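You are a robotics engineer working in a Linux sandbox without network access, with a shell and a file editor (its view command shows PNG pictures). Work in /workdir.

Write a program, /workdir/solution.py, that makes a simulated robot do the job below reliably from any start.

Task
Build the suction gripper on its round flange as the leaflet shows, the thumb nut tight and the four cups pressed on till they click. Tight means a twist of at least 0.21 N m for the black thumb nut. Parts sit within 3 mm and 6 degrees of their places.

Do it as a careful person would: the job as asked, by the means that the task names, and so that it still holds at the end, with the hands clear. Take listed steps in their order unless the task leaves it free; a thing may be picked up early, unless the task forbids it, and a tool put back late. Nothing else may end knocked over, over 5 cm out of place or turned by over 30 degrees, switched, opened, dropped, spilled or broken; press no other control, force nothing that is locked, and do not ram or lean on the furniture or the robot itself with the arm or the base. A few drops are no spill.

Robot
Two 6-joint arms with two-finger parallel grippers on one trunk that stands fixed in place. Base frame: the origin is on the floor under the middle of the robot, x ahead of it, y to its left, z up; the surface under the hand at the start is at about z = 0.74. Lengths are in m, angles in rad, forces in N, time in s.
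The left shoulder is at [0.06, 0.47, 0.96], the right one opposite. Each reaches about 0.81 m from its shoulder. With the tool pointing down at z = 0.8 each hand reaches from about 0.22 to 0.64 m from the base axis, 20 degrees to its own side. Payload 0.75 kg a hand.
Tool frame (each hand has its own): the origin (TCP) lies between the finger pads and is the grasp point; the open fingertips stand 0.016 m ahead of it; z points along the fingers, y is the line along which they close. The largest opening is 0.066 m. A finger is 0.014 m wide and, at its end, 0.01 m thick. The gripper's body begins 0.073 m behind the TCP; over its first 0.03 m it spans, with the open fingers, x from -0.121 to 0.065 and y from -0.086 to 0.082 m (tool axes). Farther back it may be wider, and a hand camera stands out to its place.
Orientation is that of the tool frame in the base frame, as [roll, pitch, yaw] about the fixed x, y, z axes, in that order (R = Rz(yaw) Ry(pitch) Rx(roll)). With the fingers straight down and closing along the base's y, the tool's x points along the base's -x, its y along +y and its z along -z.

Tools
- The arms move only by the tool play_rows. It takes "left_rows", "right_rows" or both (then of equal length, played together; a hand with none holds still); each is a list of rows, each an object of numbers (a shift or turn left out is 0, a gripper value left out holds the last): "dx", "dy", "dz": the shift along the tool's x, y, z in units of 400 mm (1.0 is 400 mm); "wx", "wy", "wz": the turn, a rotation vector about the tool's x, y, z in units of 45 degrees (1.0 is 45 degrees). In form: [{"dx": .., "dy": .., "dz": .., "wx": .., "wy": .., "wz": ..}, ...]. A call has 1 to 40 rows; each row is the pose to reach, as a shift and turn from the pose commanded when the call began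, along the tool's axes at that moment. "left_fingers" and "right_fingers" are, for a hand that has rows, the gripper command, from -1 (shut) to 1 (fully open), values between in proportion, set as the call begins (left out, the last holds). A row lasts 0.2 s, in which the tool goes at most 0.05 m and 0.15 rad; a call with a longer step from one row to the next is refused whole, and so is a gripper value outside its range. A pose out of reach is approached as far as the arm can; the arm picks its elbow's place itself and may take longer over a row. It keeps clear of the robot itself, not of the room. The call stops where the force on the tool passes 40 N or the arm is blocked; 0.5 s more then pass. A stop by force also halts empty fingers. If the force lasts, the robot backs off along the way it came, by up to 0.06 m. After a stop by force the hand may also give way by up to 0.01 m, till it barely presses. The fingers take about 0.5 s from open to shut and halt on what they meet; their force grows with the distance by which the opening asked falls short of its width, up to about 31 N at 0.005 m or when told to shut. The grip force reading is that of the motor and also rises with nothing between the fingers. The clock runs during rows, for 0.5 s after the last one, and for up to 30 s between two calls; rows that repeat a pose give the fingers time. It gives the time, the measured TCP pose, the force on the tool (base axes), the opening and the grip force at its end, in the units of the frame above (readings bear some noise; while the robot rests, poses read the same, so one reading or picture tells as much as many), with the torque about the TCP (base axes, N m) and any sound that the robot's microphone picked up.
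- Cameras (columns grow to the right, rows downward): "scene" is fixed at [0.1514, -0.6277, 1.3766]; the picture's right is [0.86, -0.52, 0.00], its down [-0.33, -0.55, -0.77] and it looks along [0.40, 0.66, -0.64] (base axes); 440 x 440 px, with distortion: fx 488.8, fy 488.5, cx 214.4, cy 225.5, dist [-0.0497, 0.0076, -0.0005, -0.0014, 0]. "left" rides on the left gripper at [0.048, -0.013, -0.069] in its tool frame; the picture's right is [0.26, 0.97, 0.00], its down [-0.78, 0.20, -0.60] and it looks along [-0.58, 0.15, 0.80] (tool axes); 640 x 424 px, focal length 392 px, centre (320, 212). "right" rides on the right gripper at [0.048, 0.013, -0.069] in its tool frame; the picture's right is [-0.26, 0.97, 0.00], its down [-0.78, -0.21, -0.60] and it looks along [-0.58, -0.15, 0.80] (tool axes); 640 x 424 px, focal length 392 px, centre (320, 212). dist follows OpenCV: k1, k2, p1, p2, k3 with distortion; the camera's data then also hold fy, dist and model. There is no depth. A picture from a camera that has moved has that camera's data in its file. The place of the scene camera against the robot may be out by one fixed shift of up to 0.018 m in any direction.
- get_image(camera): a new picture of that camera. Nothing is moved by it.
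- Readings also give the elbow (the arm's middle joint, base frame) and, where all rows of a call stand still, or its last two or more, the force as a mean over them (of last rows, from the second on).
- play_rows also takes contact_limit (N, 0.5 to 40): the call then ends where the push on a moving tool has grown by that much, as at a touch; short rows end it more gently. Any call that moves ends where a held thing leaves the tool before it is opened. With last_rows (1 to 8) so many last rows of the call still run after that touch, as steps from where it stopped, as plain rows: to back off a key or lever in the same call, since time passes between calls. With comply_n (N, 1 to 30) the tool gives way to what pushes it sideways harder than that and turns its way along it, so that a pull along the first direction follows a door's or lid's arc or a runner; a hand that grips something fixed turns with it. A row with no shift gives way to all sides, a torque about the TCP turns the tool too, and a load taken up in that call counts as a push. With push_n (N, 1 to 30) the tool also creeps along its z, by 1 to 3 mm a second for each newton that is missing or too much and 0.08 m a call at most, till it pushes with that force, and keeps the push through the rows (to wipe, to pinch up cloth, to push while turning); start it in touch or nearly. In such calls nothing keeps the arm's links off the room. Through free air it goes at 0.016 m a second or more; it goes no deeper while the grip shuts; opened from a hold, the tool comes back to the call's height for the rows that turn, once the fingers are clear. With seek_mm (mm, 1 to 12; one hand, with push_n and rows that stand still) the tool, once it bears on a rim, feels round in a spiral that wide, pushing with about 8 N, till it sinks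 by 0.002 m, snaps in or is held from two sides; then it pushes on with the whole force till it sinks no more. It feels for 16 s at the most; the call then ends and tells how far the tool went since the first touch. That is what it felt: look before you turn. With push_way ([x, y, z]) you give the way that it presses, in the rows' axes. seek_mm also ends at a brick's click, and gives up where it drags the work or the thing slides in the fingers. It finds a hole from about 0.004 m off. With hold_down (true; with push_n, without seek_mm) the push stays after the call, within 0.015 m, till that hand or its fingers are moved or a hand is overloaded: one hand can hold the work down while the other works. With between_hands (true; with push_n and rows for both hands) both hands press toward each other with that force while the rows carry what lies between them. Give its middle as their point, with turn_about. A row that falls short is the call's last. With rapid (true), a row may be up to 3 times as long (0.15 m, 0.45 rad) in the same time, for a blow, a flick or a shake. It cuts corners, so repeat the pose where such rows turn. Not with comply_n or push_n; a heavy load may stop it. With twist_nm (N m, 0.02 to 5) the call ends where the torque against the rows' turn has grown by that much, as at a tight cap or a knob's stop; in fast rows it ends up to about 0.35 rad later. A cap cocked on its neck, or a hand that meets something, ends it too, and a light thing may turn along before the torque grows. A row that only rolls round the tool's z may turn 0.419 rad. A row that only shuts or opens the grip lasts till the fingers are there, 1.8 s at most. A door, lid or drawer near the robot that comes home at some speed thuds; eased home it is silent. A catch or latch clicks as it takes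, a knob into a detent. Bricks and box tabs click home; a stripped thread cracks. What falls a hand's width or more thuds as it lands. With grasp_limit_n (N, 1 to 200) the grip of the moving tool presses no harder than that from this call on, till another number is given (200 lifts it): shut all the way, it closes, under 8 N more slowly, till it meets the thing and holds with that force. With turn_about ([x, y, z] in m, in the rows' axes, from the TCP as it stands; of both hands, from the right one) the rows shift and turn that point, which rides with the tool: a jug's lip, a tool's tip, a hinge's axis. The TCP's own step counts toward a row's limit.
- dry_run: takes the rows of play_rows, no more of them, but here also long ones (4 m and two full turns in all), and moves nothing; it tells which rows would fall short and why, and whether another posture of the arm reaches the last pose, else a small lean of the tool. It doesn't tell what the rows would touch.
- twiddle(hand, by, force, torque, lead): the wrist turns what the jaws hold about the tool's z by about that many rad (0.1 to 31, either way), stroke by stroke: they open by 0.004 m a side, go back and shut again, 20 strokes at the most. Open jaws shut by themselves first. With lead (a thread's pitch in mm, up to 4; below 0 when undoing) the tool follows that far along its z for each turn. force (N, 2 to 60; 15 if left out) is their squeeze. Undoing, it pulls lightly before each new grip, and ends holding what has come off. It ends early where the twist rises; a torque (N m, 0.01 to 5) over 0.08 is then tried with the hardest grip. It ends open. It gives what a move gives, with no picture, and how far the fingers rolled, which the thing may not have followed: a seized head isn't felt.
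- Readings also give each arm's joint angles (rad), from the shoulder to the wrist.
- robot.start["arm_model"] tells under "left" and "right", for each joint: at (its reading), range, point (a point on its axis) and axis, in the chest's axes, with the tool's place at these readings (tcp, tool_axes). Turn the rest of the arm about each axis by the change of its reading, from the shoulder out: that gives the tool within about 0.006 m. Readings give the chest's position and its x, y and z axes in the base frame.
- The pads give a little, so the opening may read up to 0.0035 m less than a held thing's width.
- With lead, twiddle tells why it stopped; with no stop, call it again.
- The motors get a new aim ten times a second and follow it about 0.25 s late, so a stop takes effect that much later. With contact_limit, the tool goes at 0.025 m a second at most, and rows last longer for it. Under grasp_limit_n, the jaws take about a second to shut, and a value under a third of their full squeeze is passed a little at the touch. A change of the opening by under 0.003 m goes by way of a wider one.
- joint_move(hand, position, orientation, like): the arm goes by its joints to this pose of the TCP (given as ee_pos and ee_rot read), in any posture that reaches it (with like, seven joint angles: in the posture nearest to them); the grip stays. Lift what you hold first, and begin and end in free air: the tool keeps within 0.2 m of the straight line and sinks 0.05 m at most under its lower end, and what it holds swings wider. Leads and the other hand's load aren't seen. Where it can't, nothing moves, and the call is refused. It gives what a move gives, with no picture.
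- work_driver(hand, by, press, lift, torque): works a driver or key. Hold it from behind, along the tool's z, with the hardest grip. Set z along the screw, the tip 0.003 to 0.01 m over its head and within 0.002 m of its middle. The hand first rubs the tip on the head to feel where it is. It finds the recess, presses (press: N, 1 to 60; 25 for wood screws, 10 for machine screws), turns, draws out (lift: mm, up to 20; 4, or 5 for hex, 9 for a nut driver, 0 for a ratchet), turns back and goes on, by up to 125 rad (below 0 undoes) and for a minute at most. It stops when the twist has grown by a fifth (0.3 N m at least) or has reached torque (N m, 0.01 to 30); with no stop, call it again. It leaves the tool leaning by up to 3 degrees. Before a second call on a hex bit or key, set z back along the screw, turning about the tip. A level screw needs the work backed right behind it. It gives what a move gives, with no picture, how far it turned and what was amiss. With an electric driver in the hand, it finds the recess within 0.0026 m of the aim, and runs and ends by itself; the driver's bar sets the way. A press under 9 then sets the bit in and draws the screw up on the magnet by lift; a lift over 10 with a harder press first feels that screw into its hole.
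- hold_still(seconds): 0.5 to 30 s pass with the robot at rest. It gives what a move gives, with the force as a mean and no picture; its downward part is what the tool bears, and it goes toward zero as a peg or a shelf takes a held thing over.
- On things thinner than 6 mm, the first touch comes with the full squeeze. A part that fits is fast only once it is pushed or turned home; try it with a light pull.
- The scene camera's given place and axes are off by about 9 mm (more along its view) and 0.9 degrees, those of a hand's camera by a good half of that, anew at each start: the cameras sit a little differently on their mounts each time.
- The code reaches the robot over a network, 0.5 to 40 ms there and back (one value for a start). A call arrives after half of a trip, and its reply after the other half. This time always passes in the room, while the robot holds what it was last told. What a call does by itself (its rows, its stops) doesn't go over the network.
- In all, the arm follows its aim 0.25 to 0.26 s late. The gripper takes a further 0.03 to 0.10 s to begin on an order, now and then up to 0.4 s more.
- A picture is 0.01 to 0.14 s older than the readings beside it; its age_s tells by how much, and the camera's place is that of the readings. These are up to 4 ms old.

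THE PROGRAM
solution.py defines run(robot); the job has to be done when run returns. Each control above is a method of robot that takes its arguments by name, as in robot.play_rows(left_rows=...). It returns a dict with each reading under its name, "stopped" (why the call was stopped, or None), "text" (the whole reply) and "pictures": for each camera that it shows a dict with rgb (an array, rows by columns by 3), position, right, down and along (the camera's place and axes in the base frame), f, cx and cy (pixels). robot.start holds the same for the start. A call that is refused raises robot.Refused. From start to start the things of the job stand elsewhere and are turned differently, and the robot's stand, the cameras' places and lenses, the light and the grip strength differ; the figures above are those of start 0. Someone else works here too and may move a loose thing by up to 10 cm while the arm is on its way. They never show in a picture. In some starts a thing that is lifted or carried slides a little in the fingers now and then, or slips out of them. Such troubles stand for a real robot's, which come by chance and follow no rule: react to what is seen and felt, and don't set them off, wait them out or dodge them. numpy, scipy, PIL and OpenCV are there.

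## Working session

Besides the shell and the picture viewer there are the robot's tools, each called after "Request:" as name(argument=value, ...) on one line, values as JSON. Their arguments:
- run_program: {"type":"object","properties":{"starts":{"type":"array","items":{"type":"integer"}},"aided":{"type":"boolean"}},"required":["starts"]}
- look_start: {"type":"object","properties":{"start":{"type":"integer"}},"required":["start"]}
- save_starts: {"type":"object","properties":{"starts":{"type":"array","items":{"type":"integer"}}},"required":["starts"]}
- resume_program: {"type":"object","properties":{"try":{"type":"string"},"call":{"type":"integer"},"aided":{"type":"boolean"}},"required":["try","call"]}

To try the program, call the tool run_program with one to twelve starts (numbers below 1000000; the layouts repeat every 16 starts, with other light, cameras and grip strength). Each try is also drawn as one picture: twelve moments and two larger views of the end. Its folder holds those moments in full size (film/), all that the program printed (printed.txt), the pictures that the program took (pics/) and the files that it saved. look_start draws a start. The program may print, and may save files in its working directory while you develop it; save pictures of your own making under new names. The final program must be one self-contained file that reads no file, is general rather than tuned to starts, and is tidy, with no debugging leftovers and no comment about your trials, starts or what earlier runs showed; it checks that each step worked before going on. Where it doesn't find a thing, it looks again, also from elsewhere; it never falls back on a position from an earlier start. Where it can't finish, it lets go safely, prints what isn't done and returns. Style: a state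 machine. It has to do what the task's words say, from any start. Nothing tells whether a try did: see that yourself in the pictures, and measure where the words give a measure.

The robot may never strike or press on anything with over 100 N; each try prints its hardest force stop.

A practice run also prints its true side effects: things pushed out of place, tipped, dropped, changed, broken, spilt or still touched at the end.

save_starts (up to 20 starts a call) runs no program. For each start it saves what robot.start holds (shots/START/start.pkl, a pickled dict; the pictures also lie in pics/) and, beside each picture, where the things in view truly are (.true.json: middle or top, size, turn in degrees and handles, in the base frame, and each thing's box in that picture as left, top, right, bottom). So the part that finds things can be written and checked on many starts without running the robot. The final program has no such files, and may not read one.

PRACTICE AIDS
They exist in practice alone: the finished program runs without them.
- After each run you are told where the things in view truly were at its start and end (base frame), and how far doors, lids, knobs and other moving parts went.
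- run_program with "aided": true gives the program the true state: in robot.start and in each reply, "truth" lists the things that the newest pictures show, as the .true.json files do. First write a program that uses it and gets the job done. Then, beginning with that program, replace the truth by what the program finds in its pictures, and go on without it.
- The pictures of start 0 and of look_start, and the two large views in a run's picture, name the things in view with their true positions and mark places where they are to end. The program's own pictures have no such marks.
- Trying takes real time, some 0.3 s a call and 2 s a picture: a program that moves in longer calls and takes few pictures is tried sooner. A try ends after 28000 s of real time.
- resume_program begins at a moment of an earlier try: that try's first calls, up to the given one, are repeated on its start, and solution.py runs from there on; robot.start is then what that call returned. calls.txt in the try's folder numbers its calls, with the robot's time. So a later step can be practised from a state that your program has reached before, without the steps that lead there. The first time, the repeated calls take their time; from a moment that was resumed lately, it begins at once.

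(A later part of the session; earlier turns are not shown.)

```bash
cd /workdir; cat src/g_scene.py
```

```text
# ---------------------------------------------------------------- the things on the table

STANDING = np.array([20, 20, 0.3, 0.004, 0.004, 0.5])     # how far a fit may move a thing that stands on its level
LYING = np.array([20, 20, 1, 0.06, 0.06, 0.5])
ANY_WAY = np.array([20, 20, 10, 0.4, 0.4, 0.5])
SEATED = np.array([0.4, 0.4, 1.5, 0.01, 0.01, 0.01])
IN_HAND = np.array([0.7, 0.3, 1.2, 0.01, 0.08, 0.01])     # in the tool's axes
VIEW_SPREAD = np.r_[0.3, 0.3, 0.3, np.full(3, deg(0.06))]
SHAPE_SPREAD = np.r_[0.15, 0.15, 0.15, 0.006, 0.006, 0.003]
SURE = 0.42     # the support that a thing needs to count as found
STILL_THERE = 0.3       # and to count as seen again where it was
SLAB_EDGE, SLAB_HEIGHT = 196.0, 96.0    # of the robot's stand


def grid(reach, step):
    steps = np.arange(-(reach // step), reach // step + 1) * step
    return np.array([(x, y, 0.0) for x in steps for y in steps if math.hypot(x, y) <= reach * 1.1])


def softened(H, b, spread):
    """Normal equations, weakened by an error of that spread which all their data share."""
    K = np.linalg.inv(np.eye(len(b)) + H * spread ** 2)
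    return K @ H, K @ b


def support(thing, views, others, offsets=np.zeros((1, 3)), blur=0.7):
    """For each offset of the thing, how well the views bear it out; 1 at the most."""
    total = np.zeros((2, len(offsets)))
    for view in views:
        for member in thing.group:
            total += view.support(member, others, offsets, blur)
    return total[0] / (total[1] + 12)


def fit(thing, views, others, spread, reaches=(7, 5, 3, 2, 2), axes=np.eye(3), start=None):
    """Moves the thing till its edges lie on those of the pictures. The spread about the start is in those axes."""
    start, axes = thing.pose if start is None else start, np.kron(np.eye(2), axes)
    for reach in reaches:
        H = axes @ np.diag(spread ** -2.0) @ axes.T
        b = H @ gap(start, thing.pose)
        for view in views:
            for member in thing.group:
                match = view.match(view.facing(member, others), member.pose, reach)
                dH, db = softened(*view.equations(match, member.pose, reach / 4), SHAPE_SPREAD * 2)
                A = carry(thing.pose[:3, 3], member.pose[:3, 3])
                H, b = H + A.T @ dH @ A, b + A.T @ db
        thing.put(nudged(thing.pose, -np.linalg.solve(H, b)))


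def snap_to(thing, views, others, offsets, turns):
    """Puts the thing at the best of these offsets and turns; the smaller ones win a near tie."""
    start, best = thing.pose, (-1.0, thing.pose)
    for turn in turns:
        thing.put(nudged(start, np.r_[0, 0, 0, turn]))
        scores = support(thing, views, others, offsets, 2.0) * (1 - 0.3 * min(norm(turn), 0.2))
        scores *= 1 - 0.15 * np.minimum(norm(offsets, axis=1) / 12, 1)
        best = max(best, (scores.max(), shifted(thing.pose, offsets[scores.argmax()])), key=lambda pair: pair[0])
    thing.put(best[1])


def refit(thing, views, others, slides, spread, axes=np.eye(3), margin=0.15):
    """Fits the thing from where it is and from the likeliest of the slides, which has to do better by the margin.

    Returns the slide that was taken.
    """
    start, fits = thing.pose, []
    likeliest = slides[np.argmax(support(thing, views, others, slides @ axes.T, 2.0) / (1 + slides[:, 0] ** 2 / 30))]
    for slide, handicap in ((np.zeros(3), 0.0), (likeliest, margin)):
        thing.put(shifted(start, axes @ slide))
        fit(thing, views, others, spread, axes=axes)
        fits.append((support(thing, views, others)[0] - handicap, thing.pose, slide))
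    log('    refit', likeliest, '%.2f %.2f' % (fits[0][0], fits[1][0] + margin))  # dev
    _, best, slide = max(fits, key=lambda entry: entry[0])
    thing.put(best)
    return slide


def attitudes(kind, tips):
    """The rotations worth trying for a thing that is tipped by one of these angles."""
    shape = SHAPES[kind]
    for tip in tips:
        if shape.period:
            step = 7.0 / shape.radius if tip == 0 else deg(15)
            leans = [np.eye(3)] if tip == 0 else [rot_x(deg(tip)), rot_y(deg(tip))]
            turns = np.arange(0, shape.period if tip in (0, 180) else 2 * math.pi, step)
        else:
            leans = [rot_x(deg(tip))]
            turns = [0.0] if tip in (0, 180) else np.arange(0, 2 * math.pi, deg(20))
        yield from (rot_z(turn) @ lean for turn in turns for lean in leans)


def resting(kind, R, xy, level):
    """The pose with this rotation whose middle is over xy and whose lowest point is on the level."""
    shape = SHAPES[kind]
    return pose(R, np.r_[xy - (R @ shape.middle)[:2], level - (shape.skin @ R[2]).min()])


class Scene:
    """What is known of the table: the things on it, where it is free, and the arms' errors."""

    def __init__(self, arms):
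        self.arms = arms
        self.things = []
        self.open = np.ones(CHART_SIZE[::-1], bool)     # the cells of the chart where parts can be
        self.heights = np.zeros(CHART_SIZE[::-1])       # of what stands around the work place

    def all(self, kind):
        return [thing for thing in self.things if thing.kind == kind]

    def missing(self):
        return [kind for kind, looks in KINDS.items() if len(self.all(kind)) < looks.count]

    def floor(self, points):
        """The height of the table under the points, or of the board where that lies."""
        levels = np.full(len(points), TABLE)
        for board in self.all("board"):
            levels += 8 * (board.distance(points * (1, 1, 0) + UP * (TABLE + 4)) < 0.5)
        return levels

    def level(self, xy):
        return self.floor(np.r_[xy, 0][None])[0]

    def room(self, points, ignored=()):
        """How far the points keep from the things and from what stands around; the floor doesn't count."""
        cells = np.clip(np.rint((points[:, :2] - CHART_FROM) / CELL), 0, np.array(CHART_SIZE) - 1).astype(int)
        heights = self.heights[cells[:, 1], cells[:, 0]]
        best = np.min((points[:, 2] - TABLE - heights)[heights > 0] / 2, initial=40.0)
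        for thing in self.things:
            near = norm(points - thing.middle, axis=1) < thing.shape.size + best
            if near.any() and thing not in ignored:
                best = min(best, thing.distance(points[near], thing.kind == "board").min())
        return best

    def study(self, views):
        """Calibrates the arms and finds the things, from the views of a first look round."""
        for arm in self.arms.values():
            arm.find_mount([view for view in views if view.side == arm.side])
        self.align_roughly(views)
        self.map_table(views)
        for kind in ("board", "flange", "frame", "gasket", "cup"):
            self.search(kind, views, rough=True)
        self.calibrate(views)
        self.things = []
        self.map_table(views)
        for kind in KINDS:
            self.search(kind, views)
        self.calibrate(views, (3, 2, 2))
        self.map_heights(views)

    # calibration

    def adjust(self, H, b):
        """Adds what is known of the arms beforehand to the normal equations, solves them and corrects the arms."""
        spans = {side: slice(17 * k, 17 * k + 17) for k, side in enumerate(self.arms)}
        for side, arm in self.arms.items():
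            H[spans[side], spans[side]] += arm.certainty
            b[spans[side]] += arm.certainty @ (arm.errors - arm.expected)
        step = -np.linalg.solve(H, b)
        for side, arm in self.arms.items():
            arm.errors = arm.errors + step[spans[side]]
        return step[34:]

    def camera_slopes(self, view, size):
        J, first = np.zeros((6, size)), 17 * list(self.arms).index(view.side)
        J[:, first:first + 17] = self.arms[view.side].sensitivity(view.joints)
        return J

    def place(self, views):
        for view in views:
            self.arms[view.side].place(view)

    def align_roughly(self, views):
        """Corrects the arms till like patches of colour in different views fall on the same spots."""
        self.place(views)
        blobs = [(view, kind, uv) for view in views for kind in KINDS if kind != "board" for uv in view.blobs(kind)]
        pairs = [(i, j) for i, a in enumerate(blobs) for j, b in enumerate(blobs[:i])
                 if a[1] == b[1] and a[0] is not b[0]]
        for scale in (40, 30, 20, 14, 10, 7, 5, 4):
            slopes = {view: self.camera_slopes(view, 34) for view in views}
            spots, Js = [], []
            for view, kind, uv in blobs:
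                spots.append(view.on_level(uv, TABLE + KINDS[kind].level))
                ray = spots[-1] - view.eye
                Js.append(np.c_[np.eye(2), -ray[:2] / ray[2]] @ carry(view.eye, spots[-1])[:3] @ slopes[view])
            H, b = np.zeros((34, 34)), np.zeros(34)
            for i, j in pairs:
                error, J = (spots[i] - spots[j])[:2], Js[i] - Js[j]
                weight = 1 / (1 + error @ error / scale ** 2) ** 2 / (scale * 2 * KINDS[blobs[i][1]].count)
                H, b = H + weight * J.T @ J, b + weight * J.T @ error
            self.adjust(H, b)
            self.place(views)

    def calibrate(self, views, reaches=(8, 6, 4, 3, 2)):
        """Fits the arms' errors, the things and the views together to the edges."""
        size = 34 + 6 * (len(self.things) + len(views))
        for reach in reaches:
            H, b = np.zeros((size, size)), np.zeros(size)
            spans = {item: slice(34 + 6 * k, 40 + 6 * k) for k, item in enumerate(self.things + views)}
            for thing in self.things:
                H[spans[thing], spans[thing]] += np.diag((ANY_WAY if thing.tipped else STANDING) ** -2.0)
                if not thing.tipped:
                    error = np.r_[0, 0, thing.pose[2, 3] - self.level_of(thing), np.cross(UP, thing.pose[:3, 2])]
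                    b[spans[thing]] += error / STANDING ** 2
            for view in views:
                H[spans[view], spans[view]] += np.diag(VIEW_SPREAD ** -2)
                b[spans[view]] += view.slip / VIEW_SPREAD ** 2
                camera = self.camera_slopes(view, size)
                camera[:, spans[view]] = np.eye(6)
                for thing in filter(view.sees, self.things):
                    match = view.match(view.facing(thing, self.things), thing.pose, reach)
                    dH, db = softened(*view.equations(match, thing.pose, reach / 4), SHAPE_SPREAD)
                    J = -carry(view.eye, thing.pose[:3, 3]) @ camera
                    J[:, spans[thing]] = np.eye(6)
                    H, b = H + J.T @ dH @ J, b + J.T @ db
            steps = self.adjust(H, b).reshape(-1, 6)
            for thing, step in zip(self.things, steps):
                thing.pose = nudged(thing.pose, step)
            for view, step in zip(views, steps[len(self.things):]):
                view.slip = view.slip + step
            self.place(views)

    def level_of(self, thing):
        return TABLE if thing.kind == "board" else self.level(thing.pose[:2, 3])

    # finding

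    def chart(self, views, colour, z, known=(), unseen=0.0):
        """For each cell, the share of the views that show the colour there, leaving out known things."""
        total = np.zeros(CHART_SIZE[::-1] + (2,), np.float32)
        for view in views:
            clear = ~view.blind & ~view.silhouettes(known, 3)
            total += view.from_above(np.dstack([clear & view.coloured(colour), clear]), z)
        return (total[..., 0] + 0.1 * unseen) / (total[..., 1] + 0.1)

    def map_table(self, views):
        """Wide stretches without any mat are the leaflet, the floor or someone else's place."""
        other = (self.chart(views, "mat", TABLE) < 0.25).astype(np.uint8)
        wide = cv2.morphologyEx(other, cv2.MORPH_OPEN, np.ones((71, 71), np.uint8))
        for _ in range(6):
            wide = cv2.dilate(wide, np.ones((5, 5), np.uint8)) & other
        self.open = cv2.dilate(wide, np.ones((5, 5), np.uint8)) == 0

    def map_heights(self, views):
        """The leaflet rises from its front edge, and what isn't mat to the far sides is someone else's."""
        x, y = (CHART_FROM[k] + CELL * np.arange(CHART_SIZE[k]) for k in (0, 1))
        behind = np.maximum.accumulate(~self.open & (x > 540), axis=1)
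        heights = np.minimum(np.cumsum(behind, axis=1) * CELL * math.tan(deg(60)), 280)
        strange = (self.chart(views, "mat", TABLE, self.things, 1.0) < 0.25) & (np.abs(y) > 450)[:, None]
        heights = np.maximum(heights, 70 * cv2.morphologyEx(strange.astype(np.uint8), cv2.MORPH_OPEN, np.ones((5, 5))))
        self.heights = cv2.dilate(heights, np.ones((5, 5)))
        self.heights[:, x < SLAB_EDGE] = SLAB_HEIGHT

    def track(self, thing, views, reach=12.0, turn=0.15):
        """Finds a thing again near where it was. Returns whether it is there."""
        start = thing.pose
        step = 5 / thing.shape.radius if thing.shape.period or thing.tipped else 1.0
        turns = UP * np.arange(-(turn // step), turn // step + 1)[:, None] * step
        snap_to(thing, views, self.things, grid(reach, 1.5 + reach / 50), turns)
        fit(thing, views, self.things, LYING if thing.tipped else STANDING)
        if support(thing, views, self.things)[0] < STILL_THERE:
            thing.put(start)
            return False
        return True

    def regain(self, thing, views):
        """Finds a thing again, with all that is on it, after it has slid or turned far. Returns whether it was found."""
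        start, top = thing.pose, max(thing.group, key=lambda member: member.shape.radius)
        middle = top.middle[:2]
        for xy in [middle] + self.spots(top.kind, views, 3, top.pose[2, 3] - TABLE, thing.group):
            thing.put(shifted(start, np.r_[xy - middle, 0]))
            if self.track(thing, views, 16, math.pi) and support(thing, views, self.things)[0] > SURE:
                return True
        thing.put(start)
        return False

    def fit_frame(self, views):
        """The mounted frame has some play on the pins."""
        for frame in self.all("flange")[0].riders:
            if frame.kind == "frame":
                fit(frame, views, self.things, STANDING, (3, 2, 2))

    def height_over(self, thing, views, most):
        """How far the thing is above where it is thought to be; infinite if it isn't seen there at all."""
        start = thing.pose
        refit(thing, views, self.things, UP * np.arange(2.0, most)[:, None], SEATED, margin=0.05)
        height, seen = thing.pose[2, 3] - start[2, 3], support(thing, views, self.things)[0] > STILL_THERE
        log('    height', gap(start, thing.pose), 'sup %.2f' % support(thing, views, self.things)[0])  # dev
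        return height if seen else math.inf

    def spots(self, kind, views, most, height=0.0, ignored=()):
        """The likeliest places for a thing of that kind at that height, by its colour."""
        looks = KINDS[kind]
        known = [thing for thing in self.things if (thing.kind != "board" or kind == "rest") and thing not in ignored]
        radius = math.sqrt(looks.area / math.pi) / CELL
        likely = np.zeros(CHART_SIZE[::-1], np.float32)
        for level in (looks.level, looks.level + 8, 7) if kind == "pin" else (looks.level,):
            chart = self.chart(views, looks.colour, TABLE + height + level, known)
            patch = cv2.GaussianBlur(chart * self.open, (0, 0), 0.7 * radius)
            likely = np.maximum(likely, patch - cv2.GaussianBlur(chart, (0, 0), 1.6 * radius + 2))
        likely *= self.open & (np.abs(CHART_FROM[1] + CELL * np.arange(CHART_SIZE[1])) < 520)[:, None]
        found = []
        while len(found) < most and likely.max() > 0.04:
            found.append(cv2.minMaxLoc(likely)[3])
            cv2.circle(likely, found[-1], int(1.5 * radius + 2), 0, -1)
        return [CHART_FROM + CELL * np.array(cell) for cell in found]

    def try_at(self, kind, xy, views, tips, blur=0.7):
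        """The thing of that kind near xy that the views bear out best, and its support."""
        shape, level = SHAPES[kind], TABLE if kind == "board" else self.level(xy)
        offsets = grid(5 + shape.radius / 4, 1.5 + shape.radius / 40)
        guesses = [Thing(kind, resting(kind, R, xy, level), R[2, 2] < 1) for R in attitudes(kind, tips)]
        views = sorted((v for v in views if v.sees(guesses[0])), key=lambda v: norm(v.eye - guesses[0].middle))[:6]
        scores = [support(guess, views[:4], self.things, offsets, 2.0) for guess in guesses]
        best = (None, -1.0)
        for k in np.argsort([-score.max() for score in scores])[:2 if tips == (0,) else 5]:
            guess = guesses[k]
            guess.pose = shifted(guess.pose, offsets[scores[k].argmax()])
            fit(guess, views, self.things, ANY_WAY if guess.tipped else STANDING)
            best = max(best, (guess, support(guess, views, self.things, blur=blur)[0]), key=lambda pair: pair[1])
        return best

    def search(self, kind, views, rough=False):
        """Looks for the missing things of that kind, upright ones first, and adds those that it finds."""
        looks = KINDS[kind]
        while len(self.all(kind)) < looks.count:
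            before = len(self.things)
            spots = self.spots(kind, views, looks.count - len(self.all(kind)) + (0 if rough else 5))
            found = []
            for xy in spots:
                found.append(self.try_at(kind, xy, views, (0,), 2.0 if rough else 0.7))
                self.admit(*found[-1], 0.2 if rough else looks.clear)
                if len(self.all(kind)) == looks.count:
                    return
            if len(self.things) > before:
                continue
            for xy in spots[:3] if looks.tips and not rough else ():
                thing, score = self.try_at(kind, xy, views, looks.tips)
                found.append((thing, score - 0.12))
                if score > looks.clear + 0.12:
                    break
            if not found or not self.admit(*max(found, key=lambda pair: pair[1]), SURE):
                return

    def admit(self, thing, score, needed):
        """Adds the thing if it is borne out well enough and lies neither in another nor in the table."""
        crowds = any(other.distance(thing.middle[None])[0] < 1 for other in self.things if other.kind != "board")
        if score < needed or crowds or thing.skin[:, 2].min() < TABLE - 3:
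            return False
        self.things.append(thing)
        return True
```

```bash
cd /workdir; cat src/h_plan.py
```

```text
# ---------------------------------------------------------------- grasps and where they fit


def patch(x0, x1, y0, y1, z, spacing):
    xs, ys = (np.linspace(a, b, 2 + int((b - a) / spacing)) for a, b in ((x0, x1), (y0, y1)))
    return np.array([(x, y, z) for x in xs for y in ys])


FINGER_POINTS = np.vstack([
    patch(np.interp(z, (-58, 16.2), (-28.4, -1.6)), np.interp(z, (-58, 16.2), (23, 8.3)),
          np.interp(z, (-58, 16.2), (7.4, 0)), np.interp(z, (-58, 16.2), (34.7, 2)), z, 4 + (16 - z) / 6)
    for z in (16.2, 12, 7, 1, -6, -14, -24, -35, -46, -58)])
BODY_POINTS = np.vstack([patch(-121, 65, -86, 86, -73, 16), outline(-121, 65, -86, 86, -103, 25)[:, :3],
                         patch(28, 66, -36, 36, -57, 14)] + [ring(0, 0, z, 55, 25)[:, :3] for z in (-150, -200, -240)])
FARTHEST_WRIST = 594.0
LEAST_ROOM = 1.5
SHOVE = 40.0


def hand_points(opening):
    return np.vstack([*both_fingers(FINGER_POINTS, opening), BODY_POINTS])


@dataclass(eq=False)
class Grasp:
    hold: np.ndarray    # the thing's pose in the tool frame
    width: float
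    cost: float         # what speaks against it
    exact: bool         # whether the thing can be mounted in this grasp
    give: float         # by how much the fingers may stop short

    def fits(self, opening):
        return -3.5 < opening - self.width < 1.5


def grasps(spot, pad, width, slants, steepest, cost=0.0, turn=0.0, give=2.0):
    """Grasps with a spot of the thing at the pad point, the hand slanting by these angles about its closing line."""
    found = []
    for slant in slants:
        R = rot_z(turn) @ rot_y(deg(slant)) @ DOWN
        found.append(Grasp(inv(pose(R, spot - R @ pad)), width, cost, abs(slant) <= steepest, give))
    return found


SLANTS = np.arange(-60, 61, 7.5)
GRASPS = {
    "pin": grasps((0, 0, 20.5), (3.3, 0, 13.7), 7.8, SLANTS, 45, give=2.5),
    "gasket": [grasp for x in (0, -14, 14, -29, 29) for grasp in
               grasps((x, 0, 1.5), (3.3, 0, 15.5), 33.6, SLANTS[2:-2], 23 - abs(x), abs(x) / 15, give=3.0)],
    "frame": [grasp for x in (0, -18, 18) for grasp in
              grasps((x, 0, 6), (3.3, 0, 13), 31.8, SLANTS[2:-2], 15 - abs(x), abs(x) / 12)],
    "washer": grasps((0, 0, 1.5), (3.3, 0, 15.5), 24, SLANTS, 23, give=3.0),
    "nut": grasps((0, 0, 7.5), (3, 0, 12), 31.6, SLANTS, 30),
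    "cup": grasps((0, 0, 27), (2, 0, 3), 31, SLANTS, 38, give=5.0)
    + grasps((0, 0, 6), (3.3, 0, 13), 16.7, np.r_[120:241:7.5], -1, 1.0),
    "flange": grasps((0, 0, 28), (2, 0, 6), 39.8, SLANTS[2:-2], -1)
    + [grasp for turn in range(30, 180, 30) for grasp in
       grasps((0, 0, 62), (3.3, 0, 11), 7.4, SLANTS[2:-2], -1, 4.0, deg(turn))],
}
SCREWING = grasps((0, 0, 10), (0, 0, 12), 31.6, [0], 0)[0]      # the nut is on the axis that the hand rolls about
BOTH_WAYS_UP = ("pin", "gasket", "washer", "nut")
ALL_ROUND = np.arange(0, 2 * math.pi, deg(15))


def spins(kind):
    """The turns about its own axis that leave a thing looking the same."""
    return (0, math.pi) if SHAPES[kind].period else ALL_ROUND


def likenesses(thing):
    """All poses in which the thing would look as it does."""
    T, middle = thing.pose, thing.shape.middle
    if not thing.shape.period:
        T = T @ pose(rot_z(math.atan2(T[2, 1], T[2, 0])))   # one of the spins is to have a level y
    ways = [T, T @ pose(rot_y(math.pi), 2 * middle)] if thing.kind in BOTH_WAYS_UP else [T]
    return [way @ pose(rot_z(spin)) for way in ways if len(ways) == 1 or way[2, 2] > -0.3 for spin in spins(thing.kind)]


def backed(T, distance):
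    return shifted(T, -distance * T[:3, 2])


def wrist_of(arm, T):
    return T[:3, 3] - WRIST_TO_TCP * T[:3, 2] - SHOULDER[arm.side] - arm.errors[:3]


def strain(arm, T):
    """What speaks against a pose of the hand: its lean, a stretched arm, joints near their limits."""
    lean, reach = math.pi - lean_of(T), norm(wrist_of(arm, T))
    if lean > deg(56) or reach > FARTHEST_WRIST:
        return math.inf
    slack = arm.slack(T)
    if slack < 0.1:
        return math.inf
    return (lean / deg(22)) ** 2 + (max(reach - 530, 0) / 25) ** 2 + 4 * max(0.6 - slack, 0) ** 2


def drawn_in(arm, T, reach, farthest_x=math.inf):
    """The pose, brought nearer to the shoulder till the wrist is within that reach."""
    T = shifted(T, (min(farthest_x - T[0, 3], 0), 0, 0))
    while norm(wrist_of(arm, T)) > reach and norm(wrist_of(arm, T)[:2]) > 100:
        T = shifted(T, -3 * unit(wrist_of(arm, T) * (1, 1, 0)))
    return T


def reach_of(arm, xy):
    return norm(xy - SHOULDER[arm.side][:2], axis=-1)


@dataclass
class Stance:
    """Poses of the hand and the thing, how far the fingers are to open there, and what speaks against it."""
    cost: float = math.inf
    tool: np.ndarray = None
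    thing: np.ndarray = None
    opening: float = 0.0


@dataclass(eq=False)
class Seat:
    """Where a part belongs on the flange or the frame."""
    kind: str
    base: str
    place: tuple
    entry: float        # how far above its seat the part meets the hole, stud or barb
    enough: float       # how near to its seat it has to be brought before it is let go
    rests: float = 2.5  # and how near it has to lie afterwards
    part: Thing = None
    fast: bool = False  # whether the part has clicked or been tightened
    tries: int = 0


def leaflet():
    return ([Seat("pin", "flange", (x, 0, 28), 14, 7) for x in (-HOLE_X, HOLE_X)]
            + [Seat("gasket", "flange", (0, 0, 42), 32, 8), Seat("frame", "flange", (0, 0, 46), 28, 5),
               Seat("washer", "flange", (0, 0, 58), 16, 9), Seat("nut", "flange", (0, 0, 62), 12, 9.5, 10.5)]
            + [Seat("cup", "frame", (x, y, 25.2), 11, 0) for x, y in BARBS])


@dataclass
class Errand:
    """A thing to be taken to its seat, or else to a spot on the table; without a grasp it is shoved there."""
    cost: float = math.inf
    arm: Arm = None
    thing: Thing = None
    grasp: Grasp = None
    take: Stance = None
    seat: Seat = None
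    spot: np.ndarray = None
    tilt: float = 0.0
    left: np.ndarray = None     # the thing's pose there


def cheapest(options):
    return min(options, key=lambda option: option.cost)


class Planner:
    """Finds errands, and poses for them that are in reach and keep clear of everything."""

    def __init__(self, scene):
        self.scene = scene
        self.arms = list(scene.arms.values())

    def seat_pose(self, seat):
        base = self.scene.all(seat.base)[0].pose
        return pose(rot_z(heading(base[:3, 0])), apply(base, seat.place))

    # stances

    def over_floor(self, T, opening):
        """The pose, drawn back as far as it takes to keep the fingertips off the floor; and how far that is."""
        points = apply(T, np.vstack(both_fingers(FINGER_POINTS, opening)))
        short = max((self.scene.floor(points) + 0.7 - points[:, 2]).max(), 0) / -T[2, 2]
        return backed(T, short), short

    def crowding(self, T, opening, ignored=()):
        """What speaks against the hand being at T and backing away from there."""
        points = apply(T, hand_points(opening))
        body = points[-len(BODY_POINTS):]
        room = min(self.scene.room(np.vstack([points, points - 25 * T[:3, 2]]), ignored),
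                   (body[:, 2] - self.scene.floor(body)).min() - 4)
        return math.inf if room < LEAST_ROOM else max(9 - room, 0) ** 2 / 10

    def stance(self, arm, grasp, poses, bound, ignored=(), clear_by=0.0):
        """The best way to hold a thing in one of these poses, if one costs less than the bound."""
        best, tools = Stance(bound), [T @ inv(grasp.hold) for T in poses]
        for cost, k in sorted((strain(arm, T), k) for k, T in enumerate(tools)):
            for spare, back in ((16, 0), (10, 0), (6, 0), (10, 1.2)):
                if cost >= best.cost:
                    break
                opening = min(grasp.width + spare, WIDEST)
                T, short = self.over_floor(backed(tools[k], back), opening)
                short += back
                if short <= grasp.give:
                    crowding = self.crowding(shifted(T, UP * clear_by), opening, ignored)
                    best = cheapest([best, Stance(cost + short / 3 + back + crowding, T, poses[k], opening)])
        return best if best.tool is not None else Stance()

    def taking(self, arm, thing, grasp, bound=math.inf):
        return self.stance(arm, grasp, likenesses(thing), bound)

    def mounting(self, arm, thing, grasp, seat, bound=math.inf):
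        poses = [self.seat_pose(seat) @ pose(rot_z(spin)) for spin in spins(seat.kind)]
        return self.stance(arm, grasp, poses, bound, thing.group, 7.0)

    def leaving(self, arm, thing, grasp, xy, tilt, bound=math.inf):
        """The stance with the thing on the table, tilted by that angle about the closing line."""
        poses = [resting(thing.kind, rot_z(turn) @ rot_y(tip), xy, TABLE) for turn in ALL_ROUND for tip in {tilt, -tilt}]
        return self.stance(arm, grasp, poses, bound, thing.group)

    # errands

    def direct(self, things, seats, bound=math.inf):
        """The best errand that takes one of the things to one of the seats, if one costs less than the bound."""
        best = Errand(bound)
        for grasp in sorted((g for g in GRASPS[seats[0].kind] if g.exact), key=lambda g: g.hold[2, 2]):
            for arm in self.arms:
                takes = [self.taking(arm, thing, grasp, best.cost) for thing in things]
                take, thing = min(zip(takes, things), key=lambda pair: pair[0].cost)
                for seat in seats if take.cost < best.cost else ():
                    cost = take.cost + grasp.cost
                    cost += self.mounting(arm, thing, grasp, seat, best.cost - cost).cost
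                    best = cheapest([best, Errand(cost, arm, thing, grasp, take, seat)])
        return best

    def to_spots(self, thing, arm, spots, costs, tilts=(0.0,)):
        """Errands that take the thing to a few of the best spots, each of which has its cost."""
        takes = [(self.taking(arm, thing, grasp), grasp) for grasp in GRASPS[thing.kind]]
        takes.sort(key=lambda pair: pair[0].cost + pair[1].cost)
        costs = costs.copy()
        for _ in range(6):
            best, spot = Errand(), spots[costs.argmin()]
            for (take, grasp), tilt in product(takes, tilts):
                cost = costs.min() + take.cost + grasp.cost + 2 * tilt
                if cost < best.cost:
                    leave = self.leaving(arm, thing, grasp, spot, tilt, best.cost - cost)
                    best = cheapest([best, Errand(cost + leave.cost, arm, thing, grasp, take, None, spot, tilt, leave.thing)])
            yield best
            costs[norm(spots - spot, axis=1) < 35] = math.inf

    def relay(self, thing, seats):
        """The best errand that stands the thing in the open; its cost includes that of mounting it from there."""
        spots, room = self.free_spots(thing)
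        near = {arm: min(reach_of(arm, self.seat_pose(seat)[:2, 3]) for seat in seats) for arm in self.arms}
        builders = [arm for arm in self.arms if near[arm] <= max(min(near.values()), 550)]
        costs = np.where(room > 8, np.maximum(45 - room, 0) ** 2 / 400, math.inf) + np.maximum(300 - spots[:, 0], 0) / 25
        costs += np.maximum(np.min([reach_of(arm, spots) for arm in builders], 0) - 520, 0) ** 2 / 2500
        costs += norm(spots - thing.middle[:2], axis=1) / 500
        tilts = (0.0, deg(110)) if thing.kind == "cup" and lean_of(thing.pose) > deg(120) else (0.0,)
        errands = [errand for arm in self.arms for errand in
                   self.to_spots(thing, arm, spots, costs + np.maximum(reach_of(arm, spots) - 520, 0) ** 2 / 2500, tilts)]
        best, start = Errand(), thing.pose
        for errand in sorted(errands, key=lambda errand: errand.cost):
            if errand.cost < best.cost:
                thing.pose = errand.left
                onward = 8 if errand.tilt else self.direct([thing], seats, 15).cost
                best = cheapest([best, replace(errand, cost=errand.cost + onward)])
        thing.pose = start
        return best

    def move_flange(self, flange, parts):
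        """An errand that takes the flange to a better place for building, if there is one worth the trouble."""
        spots, room = self.free_spots(flange, flange.middle[:2])
        room += max(member.shape.radius for member in flange.group) - flange.shape.radius
        reaches = {arm: reach_of(arm, spots) for arm in self.arms}
        costs = np.maximum(45 - room, 0) ** 2 / 300 + np.maximum(280 - spots[:, 0], 0) / 10
        costs += np.maximum(np.min(list(reaches.values()), 0) - 500, 0) ** 2 / 600
        costs += norm(spots - spots[-1], axis=1) / 200
        for part in parts:
            fetcher = min(self.arms, key=lambda arm: reach_of(arm, part.middle[:2]))
            costs += np.clip((reaches[fetcher] - 530) / 60, 0, 1) * max(part.shape.radius / 16, 0.8)
        worth = np.where((costs < costs[-1] - 2) & (room > 8), costs, math.inf)
        return cheapest(errand for arm in self.arms for errand in
                        self.to_spots(flange, arm, spots, worth + np.maximum(reaches[arm] - 560, 0) ** 2 / 900))

    def shove(self, thing):
        """The best errand that pushes the thing into the open with the shut fingers."""
        best, fingers = Errand(), np.vstack(both_fingers(FINGER_POINTS, 0))
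        for turn in ALL_ROUND:
            way = rot_z(turn)[:, 0]
            room = self.scene.room(np.vstack([thing.skin + way * k * SHOVE for k in (0.5, 0.75, 1)]), thing.group)
            for arm, lean, roll, height in product(self.arms, (0, 15, 30), (0, math.pi), (3, 10, 17)):
                R = arm.facing(thing.middle, deg(lean), turn + roll - heading(thing.middle - SHOULDER[arm.side]))[:3, :3]
                start = pose(R, np.r_[thing.middle[:2], self.scene.level(thing.middle[:2]) + height] - R @ TIP)
                cost = max(20 - room, 0) / 3 + height / 10
                if room < 2 or cost + strain(arm, start) > best.cost or thing.distance(apply(start, fingers)).min() > 0:
                    continue
                while thing.distance(apply(start, fingers)).min() < 6:
                    start = shifted(start, -2 * way)
                for T in (shifted(start, way * k * SHOVE) for k in (0, 0.5, 1)):
                    cost += (strain(arm, T) + self.crowding(T, 0, thing.group)) / 3
                best = cheapest([best, Errand(cost, arm, thing, None, Stance(cost, start), None,
                                              (start[:3, 3] + way * SHOVE)[:2])])
        return best

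    # ways

    def way(self, arm, goal):
        """Poses that take the hand up, over what is on the table and down to the goal."""
        start = arm.tool
        twist = gap(start, goal)
        if norm(twist[:2]) < 45 and norm(twist[3:]) < 0.3 and norm(twist[:2]) < 10 + abs(twist[2]):
            return [goal]
        line_of_flight = np.linspace(start[:2, 3], goal[:2, 3], 20)
        tops = [thing.skin[:, 2].max() for thing in self.scene.things
                if norm(line_of_flight - thing.middle[:2], axis=1).min() < thing.shape.radius + 150]
        cruise = max(tops + [TABLE + 45]) + 70
        ends = [shifted(T, UP * max(cruise - T[2, 3], 0)) for T in (start, goal)]
        return [drawn_in(arm, ends[0], FARTHEST_WRIST), drawn_in(arm, ends[0], 570, 540),
                drawn_in(arm, ends[1], 570, 540), drawn_in(arm, ends[1], FARTHEST_WRIST), goal]

    def viewpoint(self, arm, target, roll, distance):
        """A pose from which the camera has the target just ahead of the fingers, as far as the arm allows."""
        poses = []
        for lean in (-15, 0, 15, 30):
            T = arm.facing(target, deg(lean), roll)
            T = shifted(T, target - apply(T @ arm.mount(), (0, -0.2 * distance, distance)))
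            T[:3, 3] = np.clip(T[:3, 3], (260, -420, TABLE + 150), (540, 420, math.inf))
            poses.append(T)
        return drawn_in(arm, min(poses, key=lambda T: max(norm(wrist_of(arm, T)), 570)), 570)

    def free_spots(self, thing, *more):
        """Spots on the mat, and how far the thing would there be from the others."""
        spots = np.array([(x, y) for x in np.arange(265, 530, 10.0) for y in np.arange(-380, 381, 10.0)] + list(more))
        free = cv2.distanceTransform((self.scene.open & (self.scene.heights == 0)).astype(np.uint8), cv2.DIST_L2, 3)
        cells = np.rint((spots - CHART_FROM) / CELL).astype(int)
        room = free[cells[:, 1], cells[:, 0]] * CELL
        for other in self.scene.things:
            if other not in thing.group:
                shadow = cv2.convexHull(other.skin[:, :2].astype(np.float32))
                room = np.minimum(room, [-cv2.pointPolygonTest(shadow, spot, True) for spot in spots.tolist()])
        return spots, room - max(member.shape.radius for member in thing.group)
```

```bash
cd /workdir; cat src/k_job.py
```

```text
# ---------------------------------------------------------------- the job

# Where the left hand looks from (x, y, z, lean and roll in degrees); the right one mirrors it.
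ROUNDS = [[(270, 320, 940, -15, 30), (280, 360, 920, -20, -45), (380, 230, 960, 5, -95), (470, 310, 900, -20, 30),
           (420, 120, 920, -20, 30), (500, 40, 930, 25, 105), (270, 30, 930, -15, -15)],
          [(300, 380, 960, -10, 100), (330, 300, 950, -5, -150), (450, 330, 930, -10, -30), (520, 220, 920, 0, 0),
           (400, 160, 950, 0, 150), (440, 50, 920, 5, -40), (320, 80, 940, 0, -120)]]
PARK = (300, 400, 1000, 0, 0)
SLIDES = np.array([(x, 0, z) for x in np.arange(-4.0, 5) for z in np.arange(-8.0, 11)])    # of a thing in the fingers
EASY = 7.0          # an errand that costs no more than this needs no second thought
MOST_ERRANDS = 14   # for one seat
STROKE = 5.4        # how far the hand rolls with the nut in one grip
SNUG, TIGHT = 0.17, 0.3     # twists in N m as they are read, which is some 0.04 more than reaches the nut


class Job:
    """The state machine. Each state is a method that does one step, checks it and returns the next state."""

    def __init__(self, robot):
        self.robot = robot
        self.arms = {side: Arm(robot, side) for side in SHOULDER}
        self.scene = Scene(self.arms)
        self.planner = Planner(self.scene)
        self.seats = leaflet()
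        self.errand = Errand()
        self.goal = Stance()        # where the held thing is to go
        self.hold = None            # its pose in the tool frame, as last measured
        self.gripped = None         # and as the fingers shut on it
        self.width = 0.0
        self.tries = 0              # to put it in its seat
        self.moves = Counter()      # how often each thing was put elsewhere on the table
        self.last_seen = None       # where a missing thing was
        self.searches = 0
        self.trouble = None

    def run(self):
        state = self.survey
        while state:
            log("==", state.__name__, self.robot.n, 't %.0f' % self.robot.t)  # dev
            state = state()

    @property
    def arm(self):
        return self.errand.arm

    @property
    def thing(self):
        return self.errand.thing

    @property
    def flange(self):
        return self.scene.all("flange")[0]

    def loose(self, kind):
        return [thing for thing in self.scene.all(kind) if thing not in self.flange.group]

    # moving and looking

    def station(self, arm, x, y, z, lean, roll):
        side = 1 if arm.side == "left" else -1
        return arm.facing((x, side * y, z), deg(lean), deg(side * roll))

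    def fly(self, arm, T, opening=None):
        """Takes the hand to T over the things. Returns whether it got there, and with what it held."""
        for _ in range(3):
            arrived = arm.move(*self.planner.way(arm, T), opening=opening)
            if not arrived: log('  flight stopped', arm.reply['stopped'], state(arm))  # dev
            if arrived or self.slipped():
                return arrived and not self.slipped()
        return False

    def park(self, arm):
        T = self.station(arm, *PARK)
        if norm(gap(arm.tool, T)[:3]) > 40:
            self.fly(arm, T)

    def travel(self, arm, T, opening=None):
        for other in self.arms.values():
            if other is not arm:
                self.park(other)
        return self.fly(arm, T, opening)

    def slipped(self):
        return self.hold is not None and abs(self.arm.opening - self.width) > 2.5

    def look(self, arm):
        """A picture. If that hand holds a thing, it is measured in the fingers and then blanked out."""
        view = arm.look()
        if self.hold is not None and arm is self.arm:
            thing = self.thing
            thing.put(view.tool @ self.gripped)
            self.gripped = shifted(self.gripped, refit(thing, [view], thing.group, SLIDES, IN_HAND, view.tool[:3, :3]))
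            log('  in hand', gap(self.gripped, inv(view.tool) @ thing.pose), 'w %.1f' % arm.opening)  # dev
            self.hold = inv(view.tool) @ thing.pose
            keep(view, self.scene.things + thing.group)  # dev
            view.cover(thing.group)
        return view

    def look_round(self, stations):
        views = []
        for arm in self.arms.values():
            for station in stations:
                self.travel(arm, self.station(arm, *station), None if self.hold is not None else WIDEST)
                views.append(self.look(arm))
        return views

    def look_at(self, target, distance=270.0, arm=None):
        """Views of a place from three sides."""
        arm = arm or min(self.arms.values(), key=lambda arm: reach_of(arm, target[:2]))
        views = []
        for roll in (-70, 0, 70):
            self.travel(arm, self.planner.viewpoint(arm, target, deg(roll), distance),
                        None if self.hold is not None else WIDEST)
            views.append(self.look(arm))
        return views

    def lose(self, thing):
        if thing in self.scene.things:
            self.scene.things.remove(thing)
        self.last_seen = np.r_[thing.middle[:2], TABLE]
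        self.searches = 0
        return self.find

    def let_go(self, opening):
        """Opens the fingers and draws them back."""
        self.arm.grip(opening)
        self.hold = None
        for distance in (15, 45):
            self.arm.move(backed(self.arm.tool, distance), pace=15)

    # states: finding things and planning

    def survey(self):
        views = [arm.view(self.robot.start["pictures"][side]) for side, arm in self.arms.items()]
        for arm in self.arms.values():
            arm.jump(self.station(arm, *PARK))
        self.scene.study(views + self.look_round(ROUNDS[0]))
        for t in self.scene.things: log('  ', t.kind, t.middle.round(1), 'lean %.0f' % math.degrees(lean_of(t.pose)))  # dev
        self.searches = 2
        return self.find if self.scene.missing() else self.choose

    def find(self):
        """Looks for what is missing: near where it was, then all over the table, then from other sides."""
        views = self.look_round(ROUNDS[(self.searches - 1) % 2]) if self.searches else self.look_at(self.last_seen)
        self.searches += 1
        for kind in self.scene.missing():
            self.scene.search(kind, views)
            for t in self.scene.all(kind): log('   found', t.kind, t.middle.round(1), 'lean %.0f' % math.degrees(lean_of(t.pose)))  # dev
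        for v in views: keep(v, self.scene.things)  # dev
        return self.find if self.scene.missing() and self.searches < 4 else self.choose

    def choose(self):
        """Picks the next step of the leaflet and an errand that serves it."""
        seat = next((seat for seat in self.seats if not seat.fast), None)
        if seat is None:
            return self.inspect
        seat.tries += 1
        if not self.scene.all("flange") or not (seat.part or self.loose(seat.kind)):
            return self.give_up("a part is nowhere to be seen")
        if seat.tries > MOST_ERRANDS:
            return self.give_up(f"the {seat.kind} would not go on")
        self.errand = self.plan(seat)
        log('  errand', desc(self.errand))  # dev
        if self.errand.cost < math.inf:
            return self.approach
        if seat.part:
            arm = min(self.arms.values(), key=lambda arm: reach_of(arm, seat.part.middle[:2]))
            self.errand, self.tries = Errand(arm=arm, thing=seat.part, seat=seat), 0
            return self.screw
        return self.give_up(f"no hand can take the {seat.kind} to its place")

    def plan(self, seat):
        planner, errand = self.planner, Errand()
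        if not self.flange.riders and not self.moves[self.flange]:
            errand = planner.move_flange(self.flange, [thing for thing in self.scene.things
                                                       if thing.kind in GRASPS and thing is not self.flange])
        if errand.cost < math.inf or seat.part:
            return errand
        things = self.loose(seat.kind)
        seats = [other for other in self.seats if other.kind == seat.kind and not other.part]
        errand = planner.direct(things, seats)
        if errand.cost > EASY:
            log('  direct', desc(errand))  # dev
            for thing in things:
                relay = planner.relay(thing, seats)
                errand = cheapest([errand, replace(relay, cost=relay.cost + 1 + 6 * self.moves[thing])])
        if errand.cost > 4 * EASY:
            shove = cheapest(map(planner.shove, things))
            errand = cheapest([errand, replace(shove, cost=shove.cost + 3 * EASY)])
        return errand

    # states: taking a thing

    def approach(self):
        """Brings the hand over the thing and looks till that is seen to lie still."""
        arm, thing, take = self.arm, self.thing, self.errand.take
        if take.thing is not None and not thing.riders:
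            thing.pose = take.thing
        planned, offset = thing.middle, inv(thing.pose) @ take.tool
        for distance in (60, 30, 28, 26):
            if not self.travel(arm, backed(take.tool, distance), take.opening if self.errand.grasp else WIDEST):
                break
            before = thing.middle
            view = self.look(arm)
            there = self.scene.track(thing, [view])
            log('  seen', there, (thing.middle - before).round(1), 'sup %.2f' % support(thing, [view], self.scene.things)[0]); keep(view, self.scene.things)  # dev
            if not there:
                return self.lose(thing)
            if norm(thing.middle - planned) > 5:
                break
            take.tool, take.thing = self.planner.over_floor(thing.pose @ offset, take.opening)[0], thing.pose
            if distance < 60 and norm(thing.middle - before) < 1.5:
                return self.grasp if self.errand.grasp else self.shove
        return self.choose

    def lower(self, T, steps, way):
        """Brings the hand down to T along that way, in steps that take up its errors. Returns how far it is short."""
        arm = self.arm
        for distance in steps + (0, 0, 0):
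            short = gap(arm.tool, T)[:3] @ way
            if distance == 0 and (short < 1 or arm.force[2] > PRESSING):
                break
            if not arm.move(shifted(T, -distance * way), pace=8):
                return math.inf
            log('    down', distance, err(arm, shifted(T, -distance * way)), 'fz %.1f' % arm.force[2])  # dev
        return gap(arm.tool, T)[:3] @ way

    def grasp(self):
        arm, thing, take, grasp = self.arm, self.thing, self.errand.take, self.errand.grasp
        if self.lower(take.tool, (10, 3), take.tool[:3, 2]) < grasp.give:
            arm.grip(0)
            log('  shut', err(arm, take.tool), state(arm))  # dev
            if grasp.fits(arm.opening):
                planned, found = inv(take.tool) @ thing.pose, inv(arm.tool) @ thing.pose
                self.hold = self.gripped = shifted(planned, (found - planned)[:3, 3] * (1, 0, 1))
                self.width, self.tries = arm.opening, 0
                self.scene.things = [other for other in self.scene.things if other not in thing.group]
                return self.lift
        self.let_go(take.opening)
        return self.lose(thing)

    def lift(self):
        arm = self.arm
        for height in (20, 40):
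            if not self.slipped():
                arm.move(drawn_in(arm, shifted(arm.tool, UP * height), FARTHEST_WRIST), pace=height / 2)
        if self.slipped():
            return self.recover
        self.look(arm)
        return self.aim

    def aim(self):
        """Works out how the hand is to bring the thing where it goes, as it now holds it."""
        arm, errand = self.arm, self.errand
        grasp = replace(errand.grasp, hold=self.hold)
        if errand.seat:
            self.goal = self.planner.mounting(arm, self.thing, grasp, errand.seat)
        else:
            self.goal = self.planner.leaving(arm, self.thing, grasp, errand.spot, errand.tilt)
        if self.goal.tool is None:
            return self.put_back
        return self.align if errand.seat else self.set_down

    def shove(self):
        arm, start = self.arm, self.errand.take.tool
        arm.grip(0)
        if self.lower(start, (10, 3), start[:3, 2]) < 2:
            arm.move(pose(start[:3, :3], np.r_[self.errand.spot, start[2, 3]]), pace=6, contact_limit=15)
        arm.move(backed(arm.tool, 60), pace=15)
        return self.lose(self.thing)

    def recover(self):
        """The thing has left the fingers, or has turned in them."""
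        arm, thing = self.arm, self.thing
        log('  slipped', state(arm))  # dev
        thing.put(arm.tool @ self.hold)
        if arm.opening > 2:
            self.width = arm.opening
            return self.put_back
        self.hold = None
        return self.lose(thing)

    # states: putting it down

    def put_back(self):
        self.goal = self.errand.take
        return self.set_down

    def set_down(self):
        arm, thing, goal = self.arm, self.thing, self.goal
        self.moves[thing] += 1
        if not self.travel(arm, shifted(goal.thing @ inv(self.hold), UP * 30)) and self.slipped():
            return self.recover
        self.look(arm)
        self.lower(self.planner.over_floor(goal.thing @ inv(self.hold), self.width)[0], (10, 3), -UP)
        thing.put(pose(goal.thing[:3, :3], np.r_[(arm.tool @ self.hold)[:2, 3], goal.thing[2, 3]]))
        thing.tipped = lean_of(thing.pose) > 0.05
        self.scene.things += thing.group
        self.let_go(goal.opening)
        view = self.look(arm)
        before = thing.middle  # dev
        there = self.scene.track(thing, [view])
        log('  set down', there, (thing.middle - before).round(1), 'sup %.2f' % support(thing, [view], self.scene.things)[0]); keep(view, self.scene.things)  # dev
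        return self.choose if there and not thing.tipped else self.lose(thing)

    # states: mounting it

    def over_seat(self, height):
        """The pose of the hand that has the held part this high above its seat."""
        seat = self.planner.seat_pose(self.errand.seat)
        turn = heading(self.goal.thing[:3, 0]) - heading(seat[:3, 0])
        turn -= wrap(turn, math.pi) if self.thing.shape.period else 0
        return shifted(seat, UP * height) @ pose(rot_z(turn)) @ inv(self.hold)

    def shortfall(self):
        return (self.arm.tool @ self.hold)[2, 3] - self.planner.seat_pose(self.errand.seat)[2, 3]

    def sight_base(self, view):
        """Finds the flange again, with all that is on it; if need be from other sides. Returns whether the view showed it."""
        before = self.flange.pose  # dev
        there = self.scene.track(self.flange, [view]) and support(self.flange, [view], self.scene.things)[0] > SURE
        log('  flange', there, gap(before, self.flange.pose)[[0, 1, 2, 5]], 'sup %.2f' % support(self.flange, [view], self.scene.things)[0])  # dev
        views = [view] if there else self.look_at(self.flange.middle, arm=self.arm)
        if not there and not self.scene.regain(self.flange, views):
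            views = self.look_round(ROUNDS[0])
            self.scene.regain(self.flange, views)
        if not there: log('  regained', gap(before, self.flange.pose)[[0, 1, 2, 5]], 'sup %.2f' % support(self.flange, views, self.scene.things)[0])  # dev
        self.scene.fit_frame(views)
        return there

    def align(self):
        """Brings the part over its seat, measuring both in the same pictures."""
        arm, seat = self.arm, self.errand.seat
        self.tries += 1
        if self.tries > 6:
            return self.put_back
        for height in (35, 14):
            if not self.travel(arm, self.over_seat(seat.entry + height)):
                return self.recover if self.slipped() else self.align
            if not self.sight_base(self.look(arm)):
                return self.aim
        return self.insert

    def hover(self):
        """Lowers the part till it is just over the rim, a little on the near side: a push takes the hand outward."""
        arm, seat = self.arm, self.errand.seat
        inward = -0.6 * unit(wrist_of(arm, arm.tool) * (1, 1, 0))
        for height in (8, 4, 1.5, 1.5, 1.5, 1.5):
            goal = shifted(self.over_seat(seat.entry + height), inward)
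            arm.move(goal, pace=8)
            log('    down', height, err(arm, goal, self.hold[:3, 3]), 'fz %.1f' % arm.force[2])  # dev
            if height < 2 and norm(((arm.tool - goal) @ self.hold)[:2, 3]) < 0.9:
                break

    def insert(self):
        """Lowers the part into its seat with a light push, and feels round once if it bears on a rim."""
        arm, seat = self.arm, self.errand.seat
        self.hover()
        clicks, felt, newtons = arm.clicks, False, 3

        def home():
            return arm.clicks > clicks if seat.kind == "cup" else self.shortfall() < seat.enough

        for _ in range(8):
            before = self.shortfall()
            arm.push(newtons, rows=8)
            log('  push', newtons, 'short %.1f' % self.shortfall(), err(arm, self.over_seat(0), self.hold[:3, 3]), state(arm), tail(arm))  # dev
            if seat.kind == "cup" and self.shortfall() < seat.entry - 3:
                newtons = min(newtons + 4, 16)
            elif before - self.shortfall() < 4.5:
                if home() or felt:
                    break
                felt = True
                arm.push(3, seek_mm=2)
                log('  SEEK', 'short %.1f' % self.shortfall(), err(arm, self.over_seat(0), self.hold[:3, 3]), state(arm), tail(arm))  # dev
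                if before - self.shortfall() < 4.5:
                    break
            if self.slipped() or home() and (seat.kind in ("cup", "nut") or self.shortfall() < 2):
                break
        if self.slipped():
            return self.recover
        self.look(arm)
        if home():
            return self.release
        arm.move(shifted(arm.tool, UP * (seat.entry + 10 - self.shortfall())), pace=8)
        return self.align

    def release(self):
        """Lets the part go and checks that it is in its seat."""
        arm, thing, seat = self.arm, self.thing, self.errand.seat
        shift = (arm.tool @ self.hold - self.planner.seat_pose(seat))[:3, 3] * (1, 1, 0)
        self.flange.put(shifted(self.flange.pose, shift))
        self.let_go(self.goal.opening)
        thing.pose, thing.tipped = self.planner.seat_pose(seat), False
        self.scene.things.append(thing)
        self.flange.riders.append(thing)
        view = self.look(arm)
        self.sight_base(view)
        height = self.height_of(thing, seat, [view])
        log('  CHECK', seat.kind, height); keep(view, self.scene.things)  # dev
        if height > seat.rests:
            height = self.height_of(thing, seat, self.view_work(arm))
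            log('  CHECK again', seat.kind, height)  # dev
        if height < seat.rests:
            seat.part, seat.fast = thing, seat.kind != "nut"
            return self.choose
        self.flange.riders.remove(thing)
        return self.choose if height < math.inf else self.lose(thing)

    def view_work(self, arm=None):
        views = self.look_at(self.flange.middle, 200.0, arm)
        self.scene.regain(self.flange, views)
        self.scene.fit_frame(views)
        for v in views: keep(v, self.scene.things)  # dev
        return views

    def height_of(self, part, seat, views):
        """How far above its seat the views show the part; infinite if they don't show it there."""
        part.pose = self.planner.seat_pose(seat)
        return self.scene.height_over(part, views, seat.entry + 4)

    # states: the nut

    def around_nut(self):
        """The pose for a stroke, with the hand rolled back as far as it goes."""
        q = self.arm.joints_for(pose(None, self.planner.seat_pose(self.errand.seat)[:3, 3]) @ inv(SCREWING.hold))
        return self.arm.tool_at(np.r_[q[:5], -STROKE / 2])

    def grip_nut(self):
        """Looks at the nut and shuts the fingers on it. Returns whether they hold it."""
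        arm = self.arm
        self.tries += 1
        if not (self.travel(arm, backed(self.around_nut(), 30), SCREWING.width + 16) and self.sight_base(self.look(arm))):
            return False
        if self.lower(self.around_nut(), (10, 3), -UP) < 3:
            arm.grip(0)
            log('  shut', err(arm, self.around_nut()), state(arm))  # dev
            if SCREWING.fits(arm.opening):
                return True
        self.leave_nut()
        return False

    def leave_nut(self):
        self.arm.grip(SCREWING.width + 16)
        self.arm.move(backed(self.arm.tool, 30), pace=15)

    def screw(self):
        """Turns the nut down by one stroke, or till the twist rises."""
        if self.tries > 16:
            return self.choose
        if not self.grip_nut():
            return self.screw
        free = all(self.arm.roll(STROKE / 4, 0.14, 5, SNUG) < SNUG for _ in range(4))
        self.leave_nut()
        return self.screw if free else self.tighten

    def tighten(self):
        """Twists the nut tight, pressing the flange onto the mat so that it doesn't turn along."""
        arm, seat = self.arm, self.errand.seat
        if not self.grip_nut():
            return self.screw
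        for newtons in (10, 14, 18):
            arm.push(newtons)
            log('  pushed', err(arm, self.around_nut(), np.zeros(3)), state(arm))  # dev
            twist = arm.roll(0.5, 0.05, newtons, TIGHT + 0.05)
            if twist > TIGHT:
                break
        self.leave_nut()
        height = self.height_of(seat.part, seat, self.view_work(arm))
        log('  TIGHT', twist, height)  # dev
        seat.fast = twist > TIGHT and height < 2.5
        return self.choose

    # states: the end

    def inspect(self):
        views = self.view_work()
        log('  FINAL', [(seat.kind, round(self.height_of(seat.part, seat, views), 1)) for seat in self.seats])  # dev
        return self.finish

    def give_up(self, why):
        self.trouble = why
        return self.finish

    def finish(self):
        for arm in self.arms.values():
            self.park(arm)
        undone = [seat.kind for seat in self.seats if not seat.fast]
        print(f"Not done: {', '.join(undone)} ({self.trouble})." if undone else "The suction gripper is built.")


def run(robot):
    Job(robot).run()
```

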